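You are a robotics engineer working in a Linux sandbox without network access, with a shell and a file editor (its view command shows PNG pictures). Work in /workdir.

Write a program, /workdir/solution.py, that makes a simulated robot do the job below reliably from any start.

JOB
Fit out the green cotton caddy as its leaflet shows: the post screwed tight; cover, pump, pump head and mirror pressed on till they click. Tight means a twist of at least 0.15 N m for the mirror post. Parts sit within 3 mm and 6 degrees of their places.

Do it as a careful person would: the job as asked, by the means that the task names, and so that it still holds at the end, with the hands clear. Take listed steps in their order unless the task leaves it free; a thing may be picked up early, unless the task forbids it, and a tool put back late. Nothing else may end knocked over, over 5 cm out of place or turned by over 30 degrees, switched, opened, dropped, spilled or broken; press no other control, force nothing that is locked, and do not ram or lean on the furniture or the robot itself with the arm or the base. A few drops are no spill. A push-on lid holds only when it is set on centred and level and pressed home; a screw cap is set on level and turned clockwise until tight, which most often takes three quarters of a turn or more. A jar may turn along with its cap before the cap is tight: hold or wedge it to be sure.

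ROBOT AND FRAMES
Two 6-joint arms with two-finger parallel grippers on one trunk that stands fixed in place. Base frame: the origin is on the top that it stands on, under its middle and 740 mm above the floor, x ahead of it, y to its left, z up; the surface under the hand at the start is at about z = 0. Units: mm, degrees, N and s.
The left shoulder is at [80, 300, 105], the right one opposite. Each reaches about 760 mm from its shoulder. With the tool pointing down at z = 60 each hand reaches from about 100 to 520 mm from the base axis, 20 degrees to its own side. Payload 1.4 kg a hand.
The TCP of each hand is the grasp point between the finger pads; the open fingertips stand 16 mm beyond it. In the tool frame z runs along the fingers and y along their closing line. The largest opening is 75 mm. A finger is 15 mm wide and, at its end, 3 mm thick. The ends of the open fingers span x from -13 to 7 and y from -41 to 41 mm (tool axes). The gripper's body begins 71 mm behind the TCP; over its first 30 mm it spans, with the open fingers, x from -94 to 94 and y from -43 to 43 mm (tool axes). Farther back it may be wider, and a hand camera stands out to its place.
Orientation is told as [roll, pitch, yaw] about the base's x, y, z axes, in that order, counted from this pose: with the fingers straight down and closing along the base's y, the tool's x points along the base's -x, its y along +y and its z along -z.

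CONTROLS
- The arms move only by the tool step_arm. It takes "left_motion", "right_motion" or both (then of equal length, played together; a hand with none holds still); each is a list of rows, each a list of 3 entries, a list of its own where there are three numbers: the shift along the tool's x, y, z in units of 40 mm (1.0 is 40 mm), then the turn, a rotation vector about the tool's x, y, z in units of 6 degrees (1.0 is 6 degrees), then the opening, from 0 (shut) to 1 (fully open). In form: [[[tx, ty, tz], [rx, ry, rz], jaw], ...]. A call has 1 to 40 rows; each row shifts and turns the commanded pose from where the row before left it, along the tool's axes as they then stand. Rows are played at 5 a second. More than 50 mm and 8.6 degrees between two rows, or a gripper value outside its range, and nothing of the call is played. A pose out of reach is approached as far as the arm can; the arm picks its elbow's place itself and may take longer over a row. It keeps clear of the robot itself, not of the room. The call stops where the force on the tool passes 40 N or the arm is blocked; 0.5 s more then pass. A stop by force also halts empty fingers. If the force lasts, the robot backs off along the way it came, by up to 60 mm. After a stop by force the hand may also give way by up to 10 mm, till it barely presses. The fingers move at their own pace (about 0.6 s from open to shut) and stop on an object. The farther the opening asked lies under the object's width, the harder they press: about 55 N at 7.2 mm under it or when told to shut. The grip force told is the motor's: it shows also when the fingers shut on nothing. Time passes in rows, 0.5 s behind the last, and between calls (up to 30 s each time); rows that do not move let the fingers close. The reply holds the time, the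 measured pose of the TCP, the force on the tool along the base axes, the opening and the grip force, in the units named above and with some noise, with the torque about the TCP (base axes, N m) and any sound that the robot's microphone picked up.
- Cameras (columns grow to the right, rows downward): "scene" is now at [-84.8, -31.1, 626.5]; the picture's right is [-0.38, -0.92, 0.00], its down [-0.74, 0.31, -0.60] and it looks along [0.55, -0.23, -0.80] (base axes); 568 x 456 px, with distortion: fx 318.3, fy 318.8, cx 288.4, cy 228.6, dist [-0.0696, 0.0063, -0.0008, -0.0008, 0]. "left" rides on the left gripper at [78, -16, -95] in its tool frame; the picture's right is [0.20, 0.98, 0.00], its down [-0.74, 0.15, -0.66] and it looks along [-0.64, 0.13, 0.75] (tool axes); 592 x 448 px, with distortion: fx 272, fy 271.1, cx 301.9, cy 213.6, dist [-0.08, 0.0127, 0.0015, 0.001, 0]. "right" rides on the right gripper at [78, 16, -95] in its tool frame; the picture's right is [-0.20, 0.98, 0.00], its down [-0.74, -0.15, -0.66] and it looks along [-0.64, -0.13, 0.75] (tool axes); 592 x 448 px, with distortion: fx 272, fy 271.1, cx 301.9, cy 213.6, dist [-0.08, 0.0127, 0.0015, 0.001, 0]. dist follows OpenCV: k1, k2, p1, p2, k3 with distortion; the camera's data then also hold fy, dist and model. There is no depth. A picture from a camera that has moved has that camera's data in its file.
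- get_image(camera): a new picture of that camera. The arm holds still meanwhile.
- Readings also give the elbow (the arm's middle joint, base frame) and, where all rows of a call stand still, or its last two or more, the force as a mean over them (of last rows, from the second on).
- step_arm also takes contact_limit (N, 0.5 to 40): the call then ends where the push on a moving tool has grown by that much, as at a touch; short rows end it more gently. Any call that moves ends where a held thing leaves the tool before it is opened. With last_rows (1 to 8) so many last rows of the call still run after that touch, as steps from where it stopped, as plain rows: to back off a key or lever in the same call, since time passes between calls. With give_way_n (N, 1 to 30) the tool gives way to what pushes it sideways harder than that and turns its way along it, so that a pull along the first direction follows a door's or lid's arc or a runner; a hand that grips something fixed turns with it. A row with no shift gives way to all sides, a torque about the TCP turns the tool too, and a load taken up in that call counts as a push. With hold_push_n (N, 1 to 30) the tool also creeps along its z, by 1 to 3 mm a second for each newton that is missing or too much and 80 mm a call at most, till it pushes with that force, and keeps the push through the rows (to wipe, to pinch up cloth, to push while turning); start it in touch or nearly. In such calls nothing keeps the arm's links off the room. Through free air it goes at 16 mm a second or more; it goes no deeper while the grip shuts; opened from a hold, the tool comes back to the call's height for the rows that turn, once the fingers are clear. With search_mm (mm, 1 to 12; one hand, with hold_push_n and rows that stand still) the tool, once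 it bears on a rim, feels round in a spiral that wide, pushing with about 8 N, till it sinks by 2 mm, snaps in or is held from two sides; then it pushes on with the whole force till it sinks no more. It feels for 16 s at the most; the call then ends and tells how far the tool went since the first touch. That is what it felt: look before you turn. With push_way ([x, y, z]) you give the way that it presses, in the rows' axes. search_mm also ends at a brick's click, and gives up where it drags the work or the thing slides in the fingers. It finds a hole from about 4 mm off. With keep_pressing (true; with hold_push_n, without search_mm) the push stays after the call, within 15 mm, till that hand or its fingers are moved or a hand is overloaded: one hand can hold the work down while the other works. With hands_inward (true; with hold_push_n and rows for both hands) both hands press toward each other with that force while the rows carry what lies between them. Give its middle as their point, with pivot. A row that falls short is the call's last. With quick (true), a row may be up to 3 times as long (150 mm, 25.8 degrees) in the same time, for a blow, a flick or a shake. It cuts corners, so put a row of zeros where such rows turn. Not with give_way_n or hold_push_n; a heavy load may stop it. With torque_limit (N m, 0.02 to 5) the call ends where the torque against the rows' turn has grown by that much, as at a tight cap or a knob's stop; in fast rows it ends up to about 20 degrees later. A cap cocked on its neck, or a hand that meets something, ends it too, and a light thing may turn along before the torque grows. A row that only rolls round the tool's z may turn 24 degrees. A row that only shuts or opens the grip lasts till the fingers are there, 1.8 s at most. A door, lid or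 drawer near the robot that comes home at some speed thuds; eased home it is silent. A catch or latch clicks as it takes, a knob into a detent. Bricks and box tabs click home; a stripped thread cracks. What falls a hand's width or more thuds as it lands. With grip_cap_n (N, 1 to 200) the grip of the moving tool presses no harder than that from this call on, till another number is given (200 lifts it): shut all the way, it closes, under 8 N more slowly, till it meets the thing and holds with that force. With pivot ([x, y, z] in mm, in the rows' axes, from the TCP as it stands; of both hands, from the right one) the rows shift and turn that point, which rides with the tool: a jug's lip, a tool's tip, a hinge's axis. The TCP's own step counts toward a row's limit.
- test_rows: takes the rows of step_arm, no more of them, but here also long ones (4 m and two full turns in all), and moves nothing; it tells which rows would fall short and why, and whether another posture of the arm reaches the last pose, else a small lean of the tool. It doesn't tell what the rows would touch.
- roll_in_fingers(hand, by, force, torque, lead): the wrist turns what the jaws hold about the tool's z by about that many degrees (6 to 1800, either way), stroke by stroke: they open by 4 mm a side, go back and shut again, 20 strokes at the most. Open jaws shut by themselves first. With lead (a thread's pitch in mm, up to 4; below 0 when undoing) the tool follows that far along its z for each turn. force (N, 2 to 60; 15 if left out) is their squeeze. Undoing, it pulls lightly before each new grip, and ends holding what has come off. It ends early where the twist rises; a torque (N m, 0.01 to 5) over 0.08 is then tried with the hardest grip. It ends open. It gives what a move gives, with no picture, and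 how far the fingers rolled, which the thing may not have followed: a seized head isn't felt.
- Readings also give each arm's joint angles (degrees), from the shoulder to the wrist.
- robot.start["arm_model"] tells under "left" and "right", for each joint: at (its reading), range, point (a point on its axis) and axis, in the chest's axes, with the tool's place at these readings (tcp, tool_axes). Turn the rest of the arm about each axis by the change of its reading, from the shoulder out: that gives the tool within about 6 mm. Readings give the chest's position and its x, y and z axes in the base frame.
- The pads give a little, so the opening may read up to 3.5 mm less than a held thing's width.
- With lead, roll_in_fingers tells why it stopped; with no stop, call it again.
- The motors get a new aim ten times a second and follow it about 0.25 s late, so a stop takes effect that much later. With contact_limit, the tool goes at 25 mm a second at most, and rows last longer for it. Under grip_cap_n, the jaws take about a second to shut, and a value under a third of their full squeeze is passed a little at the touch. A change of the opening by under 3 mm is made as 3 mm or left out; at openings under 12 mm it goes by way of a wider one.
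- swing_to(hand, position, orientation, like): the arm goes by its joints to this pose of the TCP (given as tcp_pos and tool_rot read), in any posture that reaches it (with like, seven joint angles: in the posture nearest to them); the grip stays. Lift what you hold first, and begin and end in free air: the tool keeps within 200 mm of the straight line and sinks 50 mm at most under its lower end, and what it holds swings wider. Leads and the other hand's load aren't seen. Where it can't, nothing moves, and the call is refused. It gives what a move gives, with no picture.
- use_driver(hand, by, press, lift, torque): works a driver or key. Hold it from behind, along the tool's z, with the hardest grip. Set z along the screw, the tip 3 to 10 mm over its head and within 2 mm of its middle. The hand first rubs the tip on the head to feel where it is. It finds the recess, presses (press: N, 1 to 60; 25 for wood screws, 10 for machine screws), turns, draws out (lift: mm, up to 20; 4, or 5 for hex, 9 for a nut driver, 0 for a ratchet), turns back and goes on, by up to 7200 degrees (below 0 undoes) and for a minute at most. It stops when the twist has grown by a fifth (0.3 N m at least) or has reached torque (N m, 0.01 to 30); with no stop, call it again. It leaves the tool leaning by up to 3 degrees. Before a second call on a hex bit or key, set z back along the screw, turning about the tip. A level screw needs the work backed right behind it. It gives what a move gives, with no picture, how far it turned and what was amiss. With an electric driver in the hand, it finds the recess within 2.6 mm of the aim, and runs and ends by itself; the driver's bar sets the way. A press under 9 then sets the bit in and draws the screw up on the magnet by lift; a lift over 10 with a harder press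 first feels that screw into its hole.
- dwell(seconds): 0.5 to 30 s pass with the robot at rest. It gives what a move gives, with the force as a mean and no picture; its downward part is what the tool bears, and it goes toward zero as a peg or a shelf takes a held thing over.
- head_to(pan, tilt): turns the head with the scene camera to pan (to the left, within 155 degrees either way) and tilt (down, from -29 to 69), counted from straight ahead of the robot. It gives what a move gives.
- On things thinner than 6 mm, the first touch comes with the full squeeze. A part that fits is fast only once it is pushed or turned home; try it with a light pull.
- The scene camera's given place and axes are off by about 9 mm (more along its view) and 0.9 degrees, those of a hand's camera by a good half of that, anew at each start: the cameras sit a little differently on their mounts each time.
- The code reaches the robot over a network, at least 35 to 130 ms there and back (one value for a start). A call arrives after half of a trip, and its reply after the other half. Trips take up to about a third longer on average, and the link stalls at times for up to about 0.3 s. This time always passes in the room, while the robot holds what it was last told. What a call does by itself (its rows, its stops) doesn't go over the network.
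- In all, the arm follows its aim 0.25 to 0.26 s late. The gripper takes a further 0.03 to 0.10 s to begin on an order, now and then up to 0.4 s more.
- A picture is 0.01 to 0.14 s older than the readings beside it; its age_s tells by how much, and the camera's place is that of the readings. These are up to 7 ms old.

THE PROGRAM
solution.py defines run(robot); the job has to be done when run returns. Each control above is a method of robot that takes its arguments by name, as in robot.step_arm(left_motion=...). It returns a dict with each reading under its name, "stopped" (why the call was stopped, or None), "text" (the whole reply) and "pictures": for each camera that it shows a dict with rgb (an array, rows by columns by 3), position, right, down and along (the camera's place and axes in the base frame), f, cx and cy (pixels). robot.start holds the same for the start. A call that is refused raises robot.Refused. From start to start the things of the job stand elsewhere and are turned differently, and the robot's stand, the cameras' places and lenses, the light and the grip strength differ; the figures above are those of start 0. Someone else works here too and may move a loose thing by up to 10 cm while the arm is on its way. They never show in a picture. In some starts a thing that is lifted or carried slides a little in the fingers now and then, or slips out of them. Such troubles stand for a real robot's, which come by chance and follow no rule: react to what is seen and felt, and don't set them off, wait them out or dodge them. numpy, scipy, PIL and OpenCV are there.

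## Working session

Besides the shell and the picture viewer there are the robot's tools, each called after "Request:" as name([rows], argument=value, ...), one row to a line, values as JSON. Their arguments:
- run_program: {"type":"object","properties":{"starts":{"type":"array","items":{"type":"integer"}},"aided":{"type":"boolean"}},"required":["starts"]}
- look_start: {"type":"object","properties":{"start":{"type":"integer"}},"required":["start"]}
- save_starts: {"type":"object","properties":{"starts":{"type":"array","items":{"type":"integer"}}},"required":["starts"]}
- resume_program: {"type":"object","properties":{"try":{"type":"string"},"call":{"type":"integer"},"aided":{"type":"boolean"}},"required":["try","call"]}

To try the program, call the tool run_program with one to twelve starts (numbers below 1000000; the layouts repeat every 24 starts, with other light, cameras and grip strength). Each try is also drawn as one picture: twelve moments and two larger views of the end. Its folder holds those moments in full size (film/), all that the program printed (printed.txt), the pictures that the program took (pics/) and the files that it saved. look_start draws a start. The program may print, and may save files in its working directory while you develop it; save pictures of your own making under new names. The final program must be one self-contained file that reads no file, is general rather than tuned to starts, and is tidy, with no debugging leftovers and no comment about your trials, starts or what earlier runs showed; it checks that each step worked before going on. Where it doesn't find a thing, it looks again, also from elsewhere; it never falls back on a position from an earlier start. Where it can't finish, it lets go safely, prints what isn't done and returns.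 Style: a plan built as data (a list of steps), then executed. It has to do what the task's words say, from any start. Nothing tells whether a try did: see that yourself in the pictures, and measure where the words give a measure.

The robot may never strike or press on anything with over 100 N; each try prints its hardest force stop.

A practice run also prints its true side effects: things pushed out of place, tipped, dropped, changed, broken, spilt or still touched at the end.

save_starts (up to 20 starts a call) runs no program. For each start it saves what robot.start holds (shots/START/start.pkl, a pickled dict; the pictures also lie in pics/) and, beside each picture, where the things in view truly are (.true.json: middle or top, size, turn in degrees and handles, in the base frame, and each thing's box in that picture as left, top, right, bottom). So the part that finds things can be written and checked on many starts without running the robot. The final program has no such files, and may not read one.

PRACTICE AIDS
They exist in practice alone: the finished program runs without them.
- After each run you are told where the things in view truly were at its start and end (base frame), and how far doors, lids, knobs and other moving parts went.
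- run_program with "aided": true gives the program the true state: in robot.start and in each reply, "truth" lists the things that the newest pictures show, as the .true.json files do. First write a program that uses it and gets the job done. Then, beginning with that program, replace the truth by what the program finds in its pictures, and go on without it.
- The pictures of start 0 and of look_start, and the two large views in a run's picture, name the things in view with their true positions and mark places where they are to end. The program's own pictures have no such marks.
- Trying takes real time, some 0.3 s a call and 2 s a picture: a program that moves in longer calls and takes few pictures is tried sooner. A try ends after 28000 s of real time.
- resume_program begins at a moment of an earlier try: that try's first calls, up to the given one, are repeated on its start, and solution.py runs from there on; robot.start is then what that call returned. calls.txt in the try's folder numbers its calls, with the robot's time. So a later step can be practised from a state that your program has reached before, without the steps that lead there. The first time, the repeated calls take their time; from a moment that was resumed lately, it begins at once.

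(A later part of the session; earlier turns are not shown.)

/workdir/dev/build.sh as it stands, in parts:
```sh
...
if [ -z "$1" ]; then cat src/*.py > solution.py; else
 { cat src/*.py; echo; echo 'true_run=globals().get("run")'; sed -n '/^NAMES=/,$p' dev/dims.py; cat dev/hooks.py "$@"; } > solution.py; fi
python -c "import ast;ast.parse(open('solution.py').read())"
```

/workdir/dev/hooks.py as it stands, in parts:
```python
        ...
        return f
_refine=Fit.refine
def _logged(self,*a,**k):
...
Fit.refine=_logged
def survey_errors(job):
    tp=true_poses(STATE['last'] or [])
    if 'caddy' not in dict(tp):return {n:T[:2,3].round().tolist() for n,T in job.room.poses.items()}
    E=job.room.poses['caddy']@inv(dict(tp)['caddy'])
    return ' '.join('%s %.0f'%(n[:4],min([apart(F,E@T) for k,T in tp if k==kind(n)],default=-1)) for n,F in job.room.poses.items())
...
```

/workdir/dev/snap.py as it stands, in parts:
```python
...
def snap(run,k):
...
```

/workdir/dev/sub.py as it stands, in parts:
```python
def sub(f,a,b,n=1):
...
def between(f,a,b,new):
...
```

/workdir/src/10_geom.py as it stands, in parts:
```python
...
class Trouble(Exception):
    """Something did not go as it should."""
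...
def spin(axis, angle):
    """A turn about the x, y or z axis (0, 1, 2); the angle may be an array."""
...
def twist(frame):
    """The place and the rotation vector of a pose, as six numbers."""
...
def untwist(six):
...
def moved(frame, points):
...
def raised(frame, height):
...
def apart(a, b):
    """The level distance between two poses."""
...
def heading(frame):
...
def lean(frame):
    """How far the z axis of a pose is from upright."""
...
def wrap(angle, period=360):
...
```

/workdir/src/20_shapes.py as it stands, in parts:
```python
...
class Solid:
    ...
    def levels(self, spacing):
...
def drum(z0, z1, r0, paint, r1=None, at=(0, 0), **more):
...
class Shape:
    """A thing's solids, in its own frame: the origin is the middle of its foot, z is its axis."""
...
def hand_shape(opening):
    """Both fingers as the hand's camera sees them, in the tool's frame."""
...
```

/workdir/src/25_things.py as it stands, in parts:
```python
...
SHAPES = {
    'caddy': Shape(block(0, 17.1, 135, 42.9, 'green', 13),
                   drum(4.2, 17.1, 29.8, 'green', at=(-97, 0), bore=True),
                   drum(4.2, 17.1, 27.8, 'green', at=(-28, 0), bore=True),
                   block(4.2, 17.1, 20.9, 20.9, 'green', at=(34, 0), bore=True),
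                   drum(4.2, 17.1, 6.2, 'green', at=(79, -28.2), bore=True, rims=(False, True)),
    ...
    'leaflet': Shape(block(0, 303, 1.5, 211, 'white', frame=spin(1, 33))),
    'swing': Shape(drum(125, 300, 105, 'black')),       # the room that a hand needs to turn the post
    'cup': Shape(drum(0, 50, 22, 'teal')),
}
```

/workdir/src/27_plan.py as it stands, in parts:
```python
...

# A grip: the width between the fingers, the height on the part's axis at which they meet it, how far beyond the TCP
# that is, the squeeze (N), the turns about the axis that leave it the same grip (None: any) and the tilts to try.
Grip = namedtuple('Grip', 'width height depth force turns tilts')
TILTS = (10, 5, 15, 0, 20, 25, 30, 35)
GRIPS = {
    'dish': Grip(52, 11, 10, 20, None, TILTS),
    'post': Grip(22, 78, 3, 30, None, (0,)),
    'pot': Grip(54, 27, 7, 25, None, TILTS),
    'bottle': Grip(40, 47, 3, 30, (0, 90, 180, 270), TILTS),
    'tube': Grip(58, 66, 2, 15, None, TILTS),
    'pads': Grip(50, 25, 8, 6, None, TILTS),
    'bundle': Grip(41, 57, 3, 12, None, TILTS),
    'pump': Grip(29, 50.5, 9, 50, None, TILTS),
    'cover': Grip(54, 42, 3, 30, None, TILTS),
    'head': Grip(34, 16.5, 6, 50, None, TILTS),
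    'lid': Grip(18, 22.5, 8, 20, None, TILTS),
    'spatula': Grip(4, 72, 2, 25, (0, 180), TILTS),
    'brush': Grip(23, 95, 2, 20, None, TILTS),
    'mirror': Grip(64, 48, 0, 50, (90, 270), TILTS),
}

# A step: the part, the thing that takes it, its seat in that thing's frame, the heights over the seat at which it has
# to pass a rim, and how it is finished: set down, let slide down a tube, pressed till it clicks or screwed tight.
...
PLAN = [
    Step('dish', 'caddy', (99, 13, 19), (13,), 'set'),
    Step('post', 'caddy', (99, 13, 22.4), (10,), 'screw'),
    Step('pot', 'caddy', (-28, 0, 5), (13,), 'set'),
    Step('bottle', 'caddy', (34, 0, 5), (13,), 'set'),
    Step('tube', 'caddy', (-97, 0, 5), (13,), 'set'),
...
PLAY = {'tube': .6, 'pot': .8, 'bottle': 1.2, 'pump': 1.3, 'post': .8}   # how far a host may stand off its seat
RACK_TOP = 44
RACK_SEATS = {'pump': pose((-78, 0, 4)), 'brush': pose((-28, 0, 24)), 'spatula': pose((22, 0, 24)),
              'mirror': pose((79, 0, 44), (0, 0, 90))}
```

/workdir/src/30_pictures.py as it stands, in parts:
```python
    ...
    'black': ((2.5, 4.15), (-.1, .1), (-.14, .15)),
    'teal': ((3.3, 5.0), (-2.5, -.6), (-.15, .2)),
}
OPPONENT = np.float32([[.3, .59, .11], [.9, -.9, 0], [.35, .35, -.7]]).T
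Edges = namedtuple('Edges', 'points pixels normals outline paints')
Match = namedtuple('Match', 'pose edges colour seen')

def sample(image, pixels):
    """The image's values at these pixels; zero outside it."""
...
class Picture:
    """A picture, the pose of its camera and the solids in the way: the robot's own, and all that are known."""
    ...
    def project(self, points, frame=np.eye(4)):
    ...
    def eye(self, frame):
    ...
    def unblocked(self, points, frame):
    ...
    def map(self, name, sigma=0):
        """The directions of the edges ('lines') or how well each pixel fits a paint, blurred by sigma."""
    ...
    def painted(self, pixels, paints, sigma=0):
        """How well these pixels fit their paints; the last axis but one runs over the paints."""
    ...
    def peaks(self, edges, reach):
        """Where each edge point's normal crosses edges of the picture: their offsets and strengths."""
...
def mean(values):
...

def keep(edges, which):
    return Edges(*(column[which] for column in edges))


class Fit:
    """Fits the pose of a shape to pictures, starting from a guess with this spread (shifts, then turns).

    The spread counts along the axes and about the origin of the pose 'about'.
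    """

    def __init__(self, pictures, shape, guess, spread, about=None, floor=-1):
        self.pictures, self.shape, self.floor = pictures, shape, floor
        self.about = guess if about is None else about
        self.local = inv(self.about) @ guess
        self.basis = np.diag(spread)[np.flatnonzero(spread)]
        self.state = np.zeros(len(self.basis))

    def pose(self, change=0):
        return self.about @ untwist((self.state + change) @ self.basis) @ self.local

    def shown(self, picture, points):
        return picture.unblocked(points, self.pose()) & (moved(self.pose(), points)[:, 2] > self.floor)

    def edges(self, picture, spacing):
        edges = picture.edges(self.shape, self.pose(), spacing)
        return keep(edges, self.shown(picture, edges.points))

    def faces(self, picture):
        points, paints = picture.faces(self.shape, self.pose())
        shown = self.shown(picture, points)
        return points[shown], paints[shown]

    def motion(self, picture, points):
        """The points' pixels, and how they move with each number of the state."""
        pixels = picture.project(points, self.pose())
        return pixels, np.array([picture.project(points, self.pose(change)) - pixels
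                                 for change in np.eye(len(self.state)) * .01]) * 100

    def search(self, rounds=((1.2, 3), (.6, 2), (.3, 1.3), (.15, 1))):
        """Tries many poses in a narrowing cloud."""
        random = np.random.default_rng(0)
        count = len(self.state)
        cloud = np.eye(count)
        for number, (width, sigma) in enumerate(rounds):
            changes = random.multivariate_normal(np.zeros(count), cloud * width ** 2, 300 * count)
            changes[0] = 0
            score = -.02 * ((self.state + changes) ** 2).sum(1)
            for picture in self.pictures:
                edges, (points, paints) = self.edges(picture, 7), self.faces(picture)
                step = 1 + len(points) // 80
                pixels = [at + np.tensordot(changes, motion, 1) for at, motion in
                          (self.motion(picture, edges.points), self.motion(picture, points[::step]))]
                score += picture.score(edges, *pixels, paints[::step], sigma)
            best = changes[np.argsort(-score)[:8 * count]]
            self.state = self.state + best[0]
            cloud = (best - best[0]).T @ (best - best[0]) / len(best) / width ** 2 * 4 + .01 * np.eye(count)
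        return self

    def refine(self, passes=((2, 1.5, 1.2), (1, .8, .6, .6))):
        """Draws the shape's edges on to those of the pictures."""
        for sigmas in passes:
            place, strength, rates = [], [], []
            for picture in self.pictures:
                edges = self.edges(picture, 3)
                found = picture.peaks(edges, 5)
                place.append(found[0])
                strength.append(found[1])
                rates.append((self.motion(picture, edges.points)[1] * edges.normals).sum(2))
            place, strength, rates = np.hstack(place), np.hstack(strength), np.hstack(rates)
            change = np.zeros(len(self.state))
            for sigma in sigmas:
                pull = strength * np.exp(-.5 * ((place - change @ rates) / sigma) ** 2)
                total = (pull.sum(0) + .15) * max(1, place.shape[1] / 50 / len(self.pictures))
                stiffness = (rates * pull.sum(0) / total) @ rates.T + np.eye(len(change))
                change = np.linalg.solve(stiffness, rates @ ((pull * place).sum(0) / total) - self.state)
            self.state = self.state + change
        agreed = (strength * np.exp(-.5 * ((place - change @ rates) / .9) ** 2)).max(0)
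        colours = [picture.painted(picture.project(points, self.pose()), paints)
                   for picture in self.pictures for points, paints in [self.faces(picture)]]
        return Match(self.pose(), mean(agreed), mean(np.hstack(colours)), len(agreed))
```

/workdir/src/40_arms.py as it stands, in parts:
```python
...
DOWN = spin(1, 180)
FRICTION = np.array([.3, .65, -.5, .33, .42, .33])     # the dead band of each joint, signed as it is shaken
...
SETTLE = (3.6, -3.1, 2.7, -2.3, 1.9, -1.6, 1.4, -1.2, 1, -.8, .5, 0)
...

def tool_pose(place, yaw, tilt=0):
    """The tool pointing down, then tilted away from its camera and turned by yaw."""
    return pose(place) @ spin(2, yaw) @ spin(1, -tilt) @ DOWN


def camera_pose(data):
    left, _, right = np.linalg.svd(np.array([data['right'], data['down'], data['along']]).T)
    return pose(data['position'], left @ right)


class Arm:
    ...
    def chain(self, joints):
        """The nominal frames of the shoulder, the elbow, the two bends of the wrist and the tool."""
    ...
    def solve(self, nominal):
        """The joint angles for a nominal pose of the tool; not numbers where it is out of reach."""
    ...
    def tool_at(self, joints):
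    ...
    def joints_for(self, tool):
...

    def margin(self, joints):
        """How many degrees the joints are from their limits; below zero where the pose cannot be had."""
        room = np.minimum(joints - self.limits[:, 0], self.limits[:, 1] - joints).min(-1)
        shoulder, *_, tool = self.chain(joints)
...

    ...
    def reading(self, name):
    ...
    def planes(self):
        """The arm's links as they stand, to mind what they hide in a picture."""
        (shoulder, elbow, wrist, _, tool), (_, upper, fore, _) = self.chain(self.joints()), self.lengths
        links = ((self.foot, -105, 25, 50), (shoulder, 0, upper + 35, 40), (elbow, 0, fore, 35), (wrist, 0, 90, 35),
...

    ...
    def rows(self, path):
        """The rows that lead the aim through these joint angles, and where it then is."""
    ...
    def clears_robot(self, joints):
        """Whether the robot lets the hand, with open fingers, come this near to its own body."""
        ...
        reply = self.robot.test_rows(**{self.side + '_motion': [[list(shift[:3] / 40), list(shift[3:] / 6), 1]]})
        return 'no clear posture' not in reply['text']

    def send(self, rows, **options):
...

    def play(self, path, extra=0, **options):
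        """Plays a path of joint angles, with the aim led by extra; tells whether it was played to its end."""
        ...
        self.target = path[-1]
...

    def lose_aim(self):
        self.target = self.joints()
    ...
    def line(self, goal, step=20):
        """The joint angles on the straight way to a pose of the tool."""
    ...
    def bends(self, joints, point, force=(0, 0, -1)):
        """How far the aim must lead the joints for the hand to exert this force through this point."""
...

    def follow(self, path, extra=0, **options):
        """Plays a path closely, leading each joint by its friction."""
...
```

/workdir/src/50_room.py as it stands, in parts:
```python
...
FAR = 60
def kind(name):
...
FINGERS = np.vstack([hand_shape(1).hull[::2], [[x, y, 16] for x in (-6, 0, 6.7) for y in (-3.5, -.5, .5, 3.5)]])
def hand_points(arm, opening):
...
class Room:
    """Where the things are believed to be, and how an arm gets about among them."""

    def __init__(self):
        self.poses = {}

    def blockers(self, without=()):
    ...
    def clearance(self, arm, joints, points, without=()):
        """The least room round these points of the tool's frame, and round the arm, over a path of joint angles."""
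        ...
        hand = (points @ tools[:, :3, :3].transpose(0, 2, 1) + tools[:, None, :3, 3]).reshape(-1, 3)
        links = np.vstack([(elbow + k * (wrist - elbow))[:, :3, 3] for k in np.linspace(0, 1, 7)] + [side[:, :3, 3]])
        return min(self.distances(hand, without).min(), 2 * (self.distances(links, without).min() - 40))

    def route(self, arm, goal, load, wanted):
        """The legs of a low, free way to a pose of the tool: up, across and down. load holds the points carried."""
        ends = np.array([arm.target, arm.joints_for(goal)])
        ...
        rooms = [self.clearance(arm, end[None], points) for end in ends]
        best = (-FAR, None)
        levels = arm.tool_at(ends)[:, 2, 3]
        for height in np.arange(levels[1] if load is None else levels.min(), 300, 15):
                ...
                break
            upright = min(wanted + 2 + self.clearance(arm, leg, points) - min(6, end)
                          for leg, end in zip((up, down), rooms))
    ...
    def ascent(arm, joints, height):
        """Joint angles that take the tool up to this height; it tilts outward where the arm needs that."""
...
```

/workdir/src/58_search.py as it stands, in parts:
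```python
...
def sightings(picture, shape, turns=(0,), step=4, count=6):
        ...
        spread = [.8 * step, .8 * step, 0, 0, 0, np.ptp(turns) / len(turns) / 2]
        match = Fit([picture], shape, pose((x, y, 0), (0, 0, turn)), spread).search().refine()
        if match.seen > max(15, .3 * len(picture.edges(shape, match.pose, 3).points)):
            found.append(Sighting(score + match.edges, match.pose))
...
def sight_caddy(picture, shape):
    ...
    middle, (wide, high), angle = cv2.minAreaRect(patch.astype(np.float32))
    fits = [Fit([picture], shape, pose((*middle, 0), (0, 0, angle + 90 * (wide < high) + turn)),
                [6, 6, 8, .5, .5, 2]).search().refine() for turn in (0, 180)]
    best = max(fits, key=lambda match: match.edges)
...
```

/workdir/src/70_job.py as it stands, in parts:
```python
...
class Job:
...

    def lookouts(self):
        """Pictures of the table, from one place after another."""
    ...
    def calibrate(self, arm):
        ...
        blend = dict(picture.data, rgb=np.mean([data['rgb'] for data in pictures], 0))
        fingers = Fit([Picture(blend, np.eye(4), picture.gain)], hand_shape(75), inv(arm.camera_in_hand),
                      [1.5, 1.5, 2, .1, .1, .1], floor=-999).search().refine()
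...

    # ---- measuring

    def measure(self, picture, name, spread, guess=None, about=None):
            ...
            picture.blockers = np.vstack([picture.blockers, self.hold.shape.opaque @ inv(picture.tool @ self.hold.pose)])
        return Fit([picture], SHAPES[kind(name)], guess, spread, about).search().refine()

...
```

```bash
cd /workdir; grep -c SLID runs/020*/out.txt | tr '\n' ' ' | sed 's/runs.020_start//g; s/.out.txt//g'; cp -r src src_020; python - <<'E'
exec(open('/workdir/dev/sub.py').read())
# ---- pictures
f='src/30_pictures.py'
sub(f,"    'teal': ((3.3, 5.0), (-2.5, -.6), (-.15, .2)),\n","    'teal': ((3.3, 5.0), (-2.5, -.6), (-.15, .2)),\n    'table': ((3.6, 5.2), (.14, .27), (-.42, -.22)),\n")
sub(f,"Match = namedtuple('Match', 'pose edges colour seen')","""# A match: the pose; the shares of the edges that are found, of the faces that have their colour and of those that
# show the bare table instead; the number of the edge points in sight, and their share.
Match = namedtuple('Match', 'pose edges colour bare seen share')""")
between(f,"class Fit:",None,'''class Fit:
    """Fits the pose of a shape to a picture, starting from a guess with this spread (shifts, then turns).

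    The spread counts along the axes and about the origin of the pose 'about'.
    """

    def __init__(self, picture, shape, guess, spread, about=None):
        self.picture, self.shape = picture, shape
        self.about = guess if about is None else about
        self.local = inv(self.about) @ guess
        self.basis = np.diag(spread)[np.flatnonzero(spread)]
        self.state = np.zeros(len(self.basis))

    def pose(self, change=0):
        return self.about @ untwist((self.state + change) @ self.basis) @ self.local

    def shown(self, points):
        return self.picture.unblocked(points, self.pose()) & (moved(self.pose(), points)[:, 2] > -1)

    def edges(self, spacing):
        """The edges in sight, and their share of those turned to the camera."""
        edges = self.picture.edges(self.shape, self.pose(), spacing)
        shown = self.shown(edges.points)
        return Edges(*(column[shown] for column in edges)), mean(shown)

    def faces(self):
        points, paints = self.picture.faces(self.shape, self.pose())
        shown = self.shown(points)
        return points[shown], paints[shown]

    def motion(self, points):
        """The points' pixels, and how they move with each number of the state."""
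        pixels = self.picture.project(points, self.pose())
        return pixels, np.array([self.picture.project(points, self.pose(change)) - pixels
                                 for change in np.eye(len(self.state)) * .01]) * 100

    def search(self):
        """Tries many poses in a narrowing cloud."""
        random, count = np.random.default_rng(0), len(self.state)
        cloud = np.eye(count)
        for width, sigma in ((1.2, 3), (.6, 2), (.3, 1.3), (.15, 1)):
            changes = random.multivariate_normal(np.zeros(count), cloud * width ** 2, 300 * count)
            changes[0] = 0
            (edges, _), (points, paints) = self.edges(7), self.faces()
            step = 1 + len(points) // 80
            pixels = [at + np.tensordot(changes, motion, 1)
                      for at, motion in (self.motion(edges.points), self.motion(points[::step]))]
            score = self.picture.score(edges, *pixels, paints[::step], sigma)
            best = changes[np.argsort(.02 * ((self.state + changes) ** 2).sum(1) - score)[:8 * count]]
            self.state = self.state + best[0]
            cloud = (best - best[0]).T @ (best - best[0]) / len(best) / width ** 2 * 4 + .01 * np.eye(count)

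    def refine(self, sigmas):
        """Draws the shape's edges on to those of the picture; gives how well each one is met, and the share seen."""
        edges, share = self.edges(3)
        place, strength = self.picture.peaks(edges, 5)
        rates, change = (self.motion(edges.points)[1] * edges.normals).sum(2), np.zeros(len(self.state))
        for sigma in sigmas:
            pull = strength * np.exp(-.5 * ((place - change @ rates) / sigma) ** 2)
            total = (pull.sum(0) + .15) * max(1, place.shape[1] / 50)
            stiffness = (rates * pull.sum(0) / total) @ rates.T + np.eye(len(change))
            change = np.linalg.solve(stiffness, rates @ ((pull * place).sum(0) / total) - self.state)
        self.state = self.state + change
        return (strength * np.exp(-.5 * ((place - change @ rates) / .9) ** 2)).max(0), share

    def match(self):
        self.search()
        self.refine((2, 1.5, 1.2))
        (met, share), (points, paints) = self.refine((1, .8, .6, .6)), self.faces()
        pixels = self.picture.project(points, self.pose())
        return Match(self.pose(), mean(met), mean(self.picture.painted(pixels, paints)),
                     mean(sample(self.picture.map('table'), pixels)), len(met), share)


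''')
between(f,"def keep(edges, which):","class Fit:","")
f='src/58_search.py'
sub(f,"match = Fit([picture], shape, pose((x, y, 0), (0, 0, turn)), spread).search().refine()","match = Fit(picture, shape, pose((x, y, 0), (0, 0, turn)), spread).match()")
sub(f,"if match.seen > max(15, .3 * len(picture.edges(shape, match.pose, 3).points)):","if match.seen > 15 and match.share > .3:")
sub(f,"fits = [Fit([picture], shape,","fits = [Fit(picture, shape,")
sub(f,"[6, 6, 8, .5, .5, 2]).search().refine() for","[6, 6, 8, .5, .5, 2]).match() for")
f='src/70_job.py'
sub(f,"return Fit([picture], SHAPES[kind(name)], guess, spread, about).search().refine()","return Fit(picture, SHAPES[kind(name)], guess, spread, about).match()")
between(f,"        fingers = Fit([Picture(blend","    # ---- measuring","""        fingers = Fit(Picture(blend, np.eye(4), picture.gain), hand_shape(75), inv(arm.camera_in_hand),
                      [1.5, 1.5, 2, .1, .1, .1]).match()
        arm.camera_in_hand = inv(fingers.pose)

""")
# ---- hooks
f='dev/hooks.py'
between(f,"_refine=Fit.refine","def survey_errors",'''_match=Fit.match
def _logged(self,*a,**k):
    m=_match(self,*a,**k);name=next((n for n,s in SHAPES.items() if s is self.shape),'hand');p=self.picture
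    LOG['fits'].append(dict(name=name,n=STATE['n'],match=tuple(m),guess=self.about@self.local,about=self.about,basis=self.basis,pics=[dict(id=p.data.get('id'),camera=p.camera,gain=p.gain,blockers=p.blockers.astype(np.float32),tool=getattr(p,'tool',None))]))
    return m
Fit.match=_logged
''')
# ---- arms
f='src/40_arms.py'
between(f,"def tool_pose(","def camera_pose",'''def tool_pose(place, yaw, tilt=0, roll=0):
    """The tool pointing down, then tilted away from its camera, rolled sideways and turned by yaw."""
    return pose(place) @ spin(2, yaw) @ spin(0, roll) @ spin(1, -tilt) @ DOWN


''')
sub(f,"        return 'no clear posture' not in reply['text']","        return 'no clear posture' not in reply['text'] or 'the other arm' in reply['text']")
between(f,"    def play(self","    def lose_aim",'''    def play(self, path, extra=0):
        """Plays a path of joint angles, with the aim led by extra."""
        if not np.isfinite(path).all():
            raise Trouble('a pose is out of the %s hand\\'s reach' % self.side)
        rows, self.aim = self.rows(path + extra)
        self.target = path[-1]
        for first in range(0, len(rows), 40):
            reply = self.send(rows[first:first + 40])
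            if reply['stopped'] or 'out of reach' in reply['text']:
                self.lose_aim()
                raise Trouble('the %s arm was stopped on its way' % self.side)

''')
between(f,"    def follow(self",None,'''    def follow(self, path, extra=0):
        """Plays a path closely, leading each joint by its friction."""
        lead, leads = np.zeros(6), []
        for change in np.diff(np.vstack([self.joints(), path]), axis=0):
            lead = np.clip(lead + 4 * change * abs(FRICTION), -.9 * abs(FRICTION), .9 * abs(FRICTION))
            leads.append(lead)
        self.play(path, extra + np.array(leads))

    def slide(self, goal, step=6):
        self.follow(self.line(goal, step))

    def push(self, point, forces):
        """Stays where it is and presses down through this point with one force after the other."""
        path = np.tile(self.target, (len(forces), 1))
        shakes = np.r_[np.resize([.8, -.8], len(forces) - 1), 0]
        self.play(path, np.outer(forces, self.bends(self.target, point)) + np.outer(shakes, FRICTION))

    def settle(self, goal, shakes=SETTLE, within=.7):
        """Comes to rest at a pose in free air, with a dying shake that works off the joints' friction."""
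        for _ in range(3):
            path = self.line(goal)
            self.play(np.vstack([path[:-1], np.tile(path[-1], (len(shakes), 1))]),
                      np.outer(np.r_[np.zeros(len(path) - 1), shakes], FRICTION))
            off = twist(inv(goal) @ self.tool())
            share, self.aim_known = .5 if self.aim_known and norm(off[:3]) < 2 else 1, True
            if norm(off[:3]) < within and norm(off[3:]) < .5:
                return
            self.aim = self.chain(path[-1] + share * (self.joints() - path[-1]))[-1]

    def grip(self, opening, force=200):
        """Moves the fingers and gives the width at which they stop."""
        self.opening = min(75, opening)
        self.send([[[0, 0, 0], [0, 0, 0], self.opening / 75]] * 3, grip_cap_n=force)
        return float(self.reading('width'))

    def shut(self, force):
        """Shuts the fingers, which takes a while when their force is capped."""
        self.grip(0, force)
        return self.grip(0, force)


''')
between(f,"        (shoulder, elbow, wrist, _, tool), (_, upper","    def look",'''        (shoulder, elbow, wrist, side, tool), (_, upper, fore, _) = self.chain(self.joints()), self.lengths
        links = ((self.foot, -105, 25, 50), (shoulder, 0, upper + 35, 40), (elbow, 0, fore, 35), (wrist, 0, 90, 35),
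                 (side @ spin(1, -90), 0, 90, 35), (tool @ pose((-44, 0, 0)), -150, -60, 55),
                 (tool @ self.camera_in_hand, -30, 10, 25))
        return np.array([drum(z0, z1, radius, 'black', frame=frame).planes for frame, z0, z1, radius in links])

''')
# ---- room
f='src/50_room.py'
sub(f,"""        links = np.vstack([(elbow + k * (wrist - elbow))[:, :3, 3] for k in np.linspace(0, 1, 7)] + [side[:, :3, 3]])
""","""        links = [elbow + k * (wrist - elbow) for k in np.linspace(0, 1, 7)] + [side, side @ pose((-55, 0, 0))]
        links = np.vstack(links)[:, :3, 3]
""")
sub(f,'''"""The legs of a low, free way to a pose of the tool: up, across and down. load holds the points carried."""''','''"""The legs of a way to a pose of the tool, with the wanted room round it: up, across and down.

        An empty hand goes high over everything; a load, given by its points, is kept low.
        """''')
between(f,"        best = (-FAR, None)\n","            upright = min(","""        best, levels = (-FAR, None), arm.tool_at(ends)[:, 2, 3]
        wish = max(130, levels[1]) if load is None else 0
        for height in sorted(np.arange(levels.min(), 300, 15), key=lambda h: max(h - wish, 2 * (wish - h))):
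            up, down = (self.ascent(arm, end, height) for end in ends)
            if up is None or down is None:
                continue
""")
# ---- plan
f='src/27_plan.py'
between(f,"# A grip:","# A step:",'''# A grip: the width between the fingers, the height on the part's axis at which they meet it, how far beyond the TCP
# that is, the squeeze (N), and the turns about the axis (None: any) and sideways rolls that leave it the same grip.
Grip = namedtuple('Grip', 'width height depth force turns rolls', defaults=(None, (0,)))
GRIPS = {
    'dish': Grip(52, 11, 10, 20),
    'post': Grip(22, 78, 3, 30),
    'pot': Grip(54, 27, 7, 25),
    'bottle': Grip(40, 47, 3, 30, (0, 90, 180, 270)),
    'tube': Grip(58, 66, 2, 15),
    'pads': Grip(50, 25, 8, 6),
    'bundle': Grip(41, 57, 3, 12),
    'pump': Grip(29, 50.5, 9, 50),
    'cover': Grip(54, 42, 3, 30),
    'head': Grip(34, 16.5, 6, 50),
    'lid': Grip(18, 22.5, 8, 20),
    'spatula': Grip(4, 72, 2, 25, (0, 180)),
    'brush': Grip(23, 95, 2, 20),
    'mirror': Grip(64, 48, 0, 50, (90, 270), (0, 12, -12, 24, -24)),
}

''')
f='src/25_things.py'
sub(f,"    'swing': Shape(drum(125, 300, 105, 'black')),       # the room that a hand needs to turn the post\n    'cup': Shape(drum(0, 50, 22, 'teal')),\n",
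"    'cup': Shape(drum(0, 50, 22, 'teal')),\n    # the room that a hand and its wrist need to turn the post\n    'swing': Shape(drum(125, 300, 105, 'black'), drum(190, 330, 80, 'black', at=(55, 0))),\n")
E
cat > src/55_choice.py <<'E'
# ---------------------------------------------------------------- choosing a grasp

Choice = namedtuple('Choice', 'cost arm grasp release')
SPARE = 12      # how much wider than a part the fingers open
TILTS = (10, 5, 15, 0, 20, 25, 30, 35)
PRESSER = Grip(0, 0, 16, 20)        # the shut fingers, pressing with their tips


def best_turn(room, arm, grip, leaning, frame, lift, spare, without, swing=0):
    """The cheapest way to have the hand on a part at this pose, and lift it: the cost and the tool's pose there.

    leaning holds the tool's tilt and roll, spare the extra opening and swing the turn wished, from straight outward.
    """
    wished = arm.bearing(frame) - heading(frame) + swing
    turns = wished - swing + np.arange(-105, 106, 15) if grip.turns is None else grip.turns
    points, options = hand_points(arm, grip.width + spare), [(np.inf, None)]
    for turn in sorted(turns, key=lambda turn: abs(wrap(turn - wished))):
        cost = (wrap(turn - wished) / 60) ** 2
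        if cost < min(option[0] for option in options):
            tool = frame @ tool_pose((0, 0, grip.height), turn, *leaning) @ pose((0, 0, -grip.depth))
            joints = arm.joints_for(np.array([raised(tool, height) for height in np.linspace(0, lift, 3)]))
            margin = arm.margin(joints).min()
            if margin > 2.5:
                wide = room.clearance(arm, joints, points[len(FINGERS):], without) / 2
                gap = min(wide, room.clearance(arm, joints, points[:len(FINGERS)], without))
                near = apart(tool, arm.foot) < 240 or apart(tool, np.eye(4)) < 260
                if gap > .3 and (not near or arm.clears_robot(arm.joints_for(raised(tool, -4)))):
                    options.append((cost + max(0, 12 / (gap + 1) - 1) + max(0, 7 - margin) / 4, tool))
    return min(options, key=lambda option: option[0])


def lift_from(frame):
    """How far a part at this pose is lifted before it is carried."""
    return max(20, RACK_TOP + 12 - frame[2, 3]) if frame[2, 3] > 2 else 20


def choose(room, arms, step, seat, attempt=0):
    """The arm and the tool's poses in the part's frame for taking a step's part and setting it on the seat, or None.

    Later attempts prefer other grasps.
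    """
    name, screwed = step.part, step.finish == 'screw'
    grip, frame, random, choices = GRIPS[kind(name)], room.poses[name], np.random.default_rng(attempt), []
    entry = 14 if step.finish == 'slide' else step.rims[0]
    seat = raised(seat, step.rims[0] - entry)
    for roll, arm, tilt in product(grip.rolls, arms, (0,) if screwed else TILTS):
        reach = max(apart(frame, arm.foot), apart(seat, arm.foot))
        cost = abs(tilt - 8) / 12 + abs(roll) / 10 + reach / 200 + min(attempt, 2) * random.random()
        if cost < min([choice.cost for choice in choices], default=np.inf):
            taking, grasp = best_turn(room, arm, grip, (tilt, roll), frame, lift_from(frame) + 5, SPARE, [name])
            if grasp is not None:
                setting, release = best_turn(room, arm, grip, (tilt, roll), seat, entry + 14, 7, [name], 75 * screwed)
                if release is not None:
                    choices.append(Choice(cost + taking + setting, arm, inv(frame) @ grasp, inv(seat) @ release))
    return min(choices, key=lambda choice: choice.cost, default=None)


def choose_press(room, arm, other, post):
    """The tool's pose for pressing on the floor of the caddy's far well, clear of the other hand on the post."""
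    spot, room = room.poses['caddy'] @ pose((-100, 0, 4)), Room(room.poses, swing=pose(post, (0, 0, other.bearing(pose(post)))))
    options = [(cost + (30 - tilt) / 10, tool) for tilt in range(30, 0, -5)
               for cost, tool in [best_turn(room, arm, PRESSER, (tilt, 0), spot, 30, 0, ['caddy'])]]
    return min(options, key=lambda option: option[0])[1], room


def choose_pinch(room, arms, fitted, goal):
    """The arm, the grip and the tool's pose in the caddy's frame for dragging it to the goal by a wall, or None."""
    caddy, options = room.poses['caddy'], []
    wells = [(step.seat[0], WELLS[step.part]) for step in PLAN if step.part in WELLS and step.part not in fitted]
    for arm, (x, inner), side, turn, tilt in product(arms, wells, (1, -1), (0, 180), TILTS[::2]):
        grip, wall = Grip(CADDY_SIDE - inner, 16, 8, 30, (turn,)), pose((x, side * (CADDY_SIDE + inner) / 2, 0))
        costs, tools = zip(*[best_turn(room, arm, grip, (tilt, 0), frame @ wall, 30, SPARE, ['caddy'])
                             for frame in (caddy, goal)])
        if np.isfinite(costs).all():
            options.append((sum(costs) + abs(x) / 50 + tilt / 20, (arm, grip, inv(caddy) @ tools[0])))
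    return min(options, key=lambda option: option[0], default=(0, None))[1]


E
python - <<'E'
exec(open('/workdir/dev/sub.py').read())
sub('src/27_plan.py',"RACK_TOP = 44\n","WELLS = {'tube': 29.8, 'pot': 27.8, 'bottle': 20.9}     # half the width of each part's well\nCADDY_SIDE, RACK_TOP = 42.9, 44\n")
sub('src/50_room.py',"    def __init__(self):\n        self.poses = {}","    def __init__(self, poses=(), **more):\n        self.poses = dict(poses, **more)")
sub('src/40_arms.py',"    def margin(self, joints):",'''    def bearing(self, frame):
        """The heading from the arm's foot to a pose."""
        offset = (frame - self.foot)[:3, 3]
        return np.degrees(np.arctan2(offset[1], offset[0]))

    def margin(self, joints):''')
E
cd dev; cat > t6.py <<'E'
from snap import *
for run in sorted(glob.glob('/workdir/runs/020_start*'))+['019_start%d'%k for k in (1,5,6,7,9,11)]:
    run=run.split('/')[-1];L,room,arms,S=snap(run,1);post=moved(room.poses['caddy'],(99,13,22));room.poses['post']=pose(post)
    t,r=choose_press(room,arms['left'],arms['right'],post)
    if t is None:print(run,None);continue
    P=[(A.chain(A.joints_for(T))[3]@[-55,0,0,1])[:3] for A,T in((arms['left'],t),(arms['right'],tool_pose(post+[0,0,81],0)))]
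    print(run,round(lean(t@DOWN)),round(heading(t@DOWN)),round(norm(P[0]-P[1])),end='; ')
E
python t6.py
```

```text
12:0 13:1 14:0 15:0 16:0 17:0 18:0 19:0 2:1 3:0 4:0 8:0 020_start12 30 -16 194; 020_start13 30 -18 199; 020_start14 30 -40 217; 020_start15 30 -17 239; 020_start16 30 -37 167; 020_start17 30 -79 210; 020_start18 30 -20 216; 020_start19 30 -23 222; 020_start2 30 -50 226; 020_start3 30 -57 221; 020_start4 30 -21 201; 020_start8 30 -95 189; 019_start1 30 -28 217; 019_start5 30 -27 218; 019_start6 30 -9 191; 019_start7 30 -14 188; 019_start9 30 -13 225; 019_start11 30 -96 204; 
```

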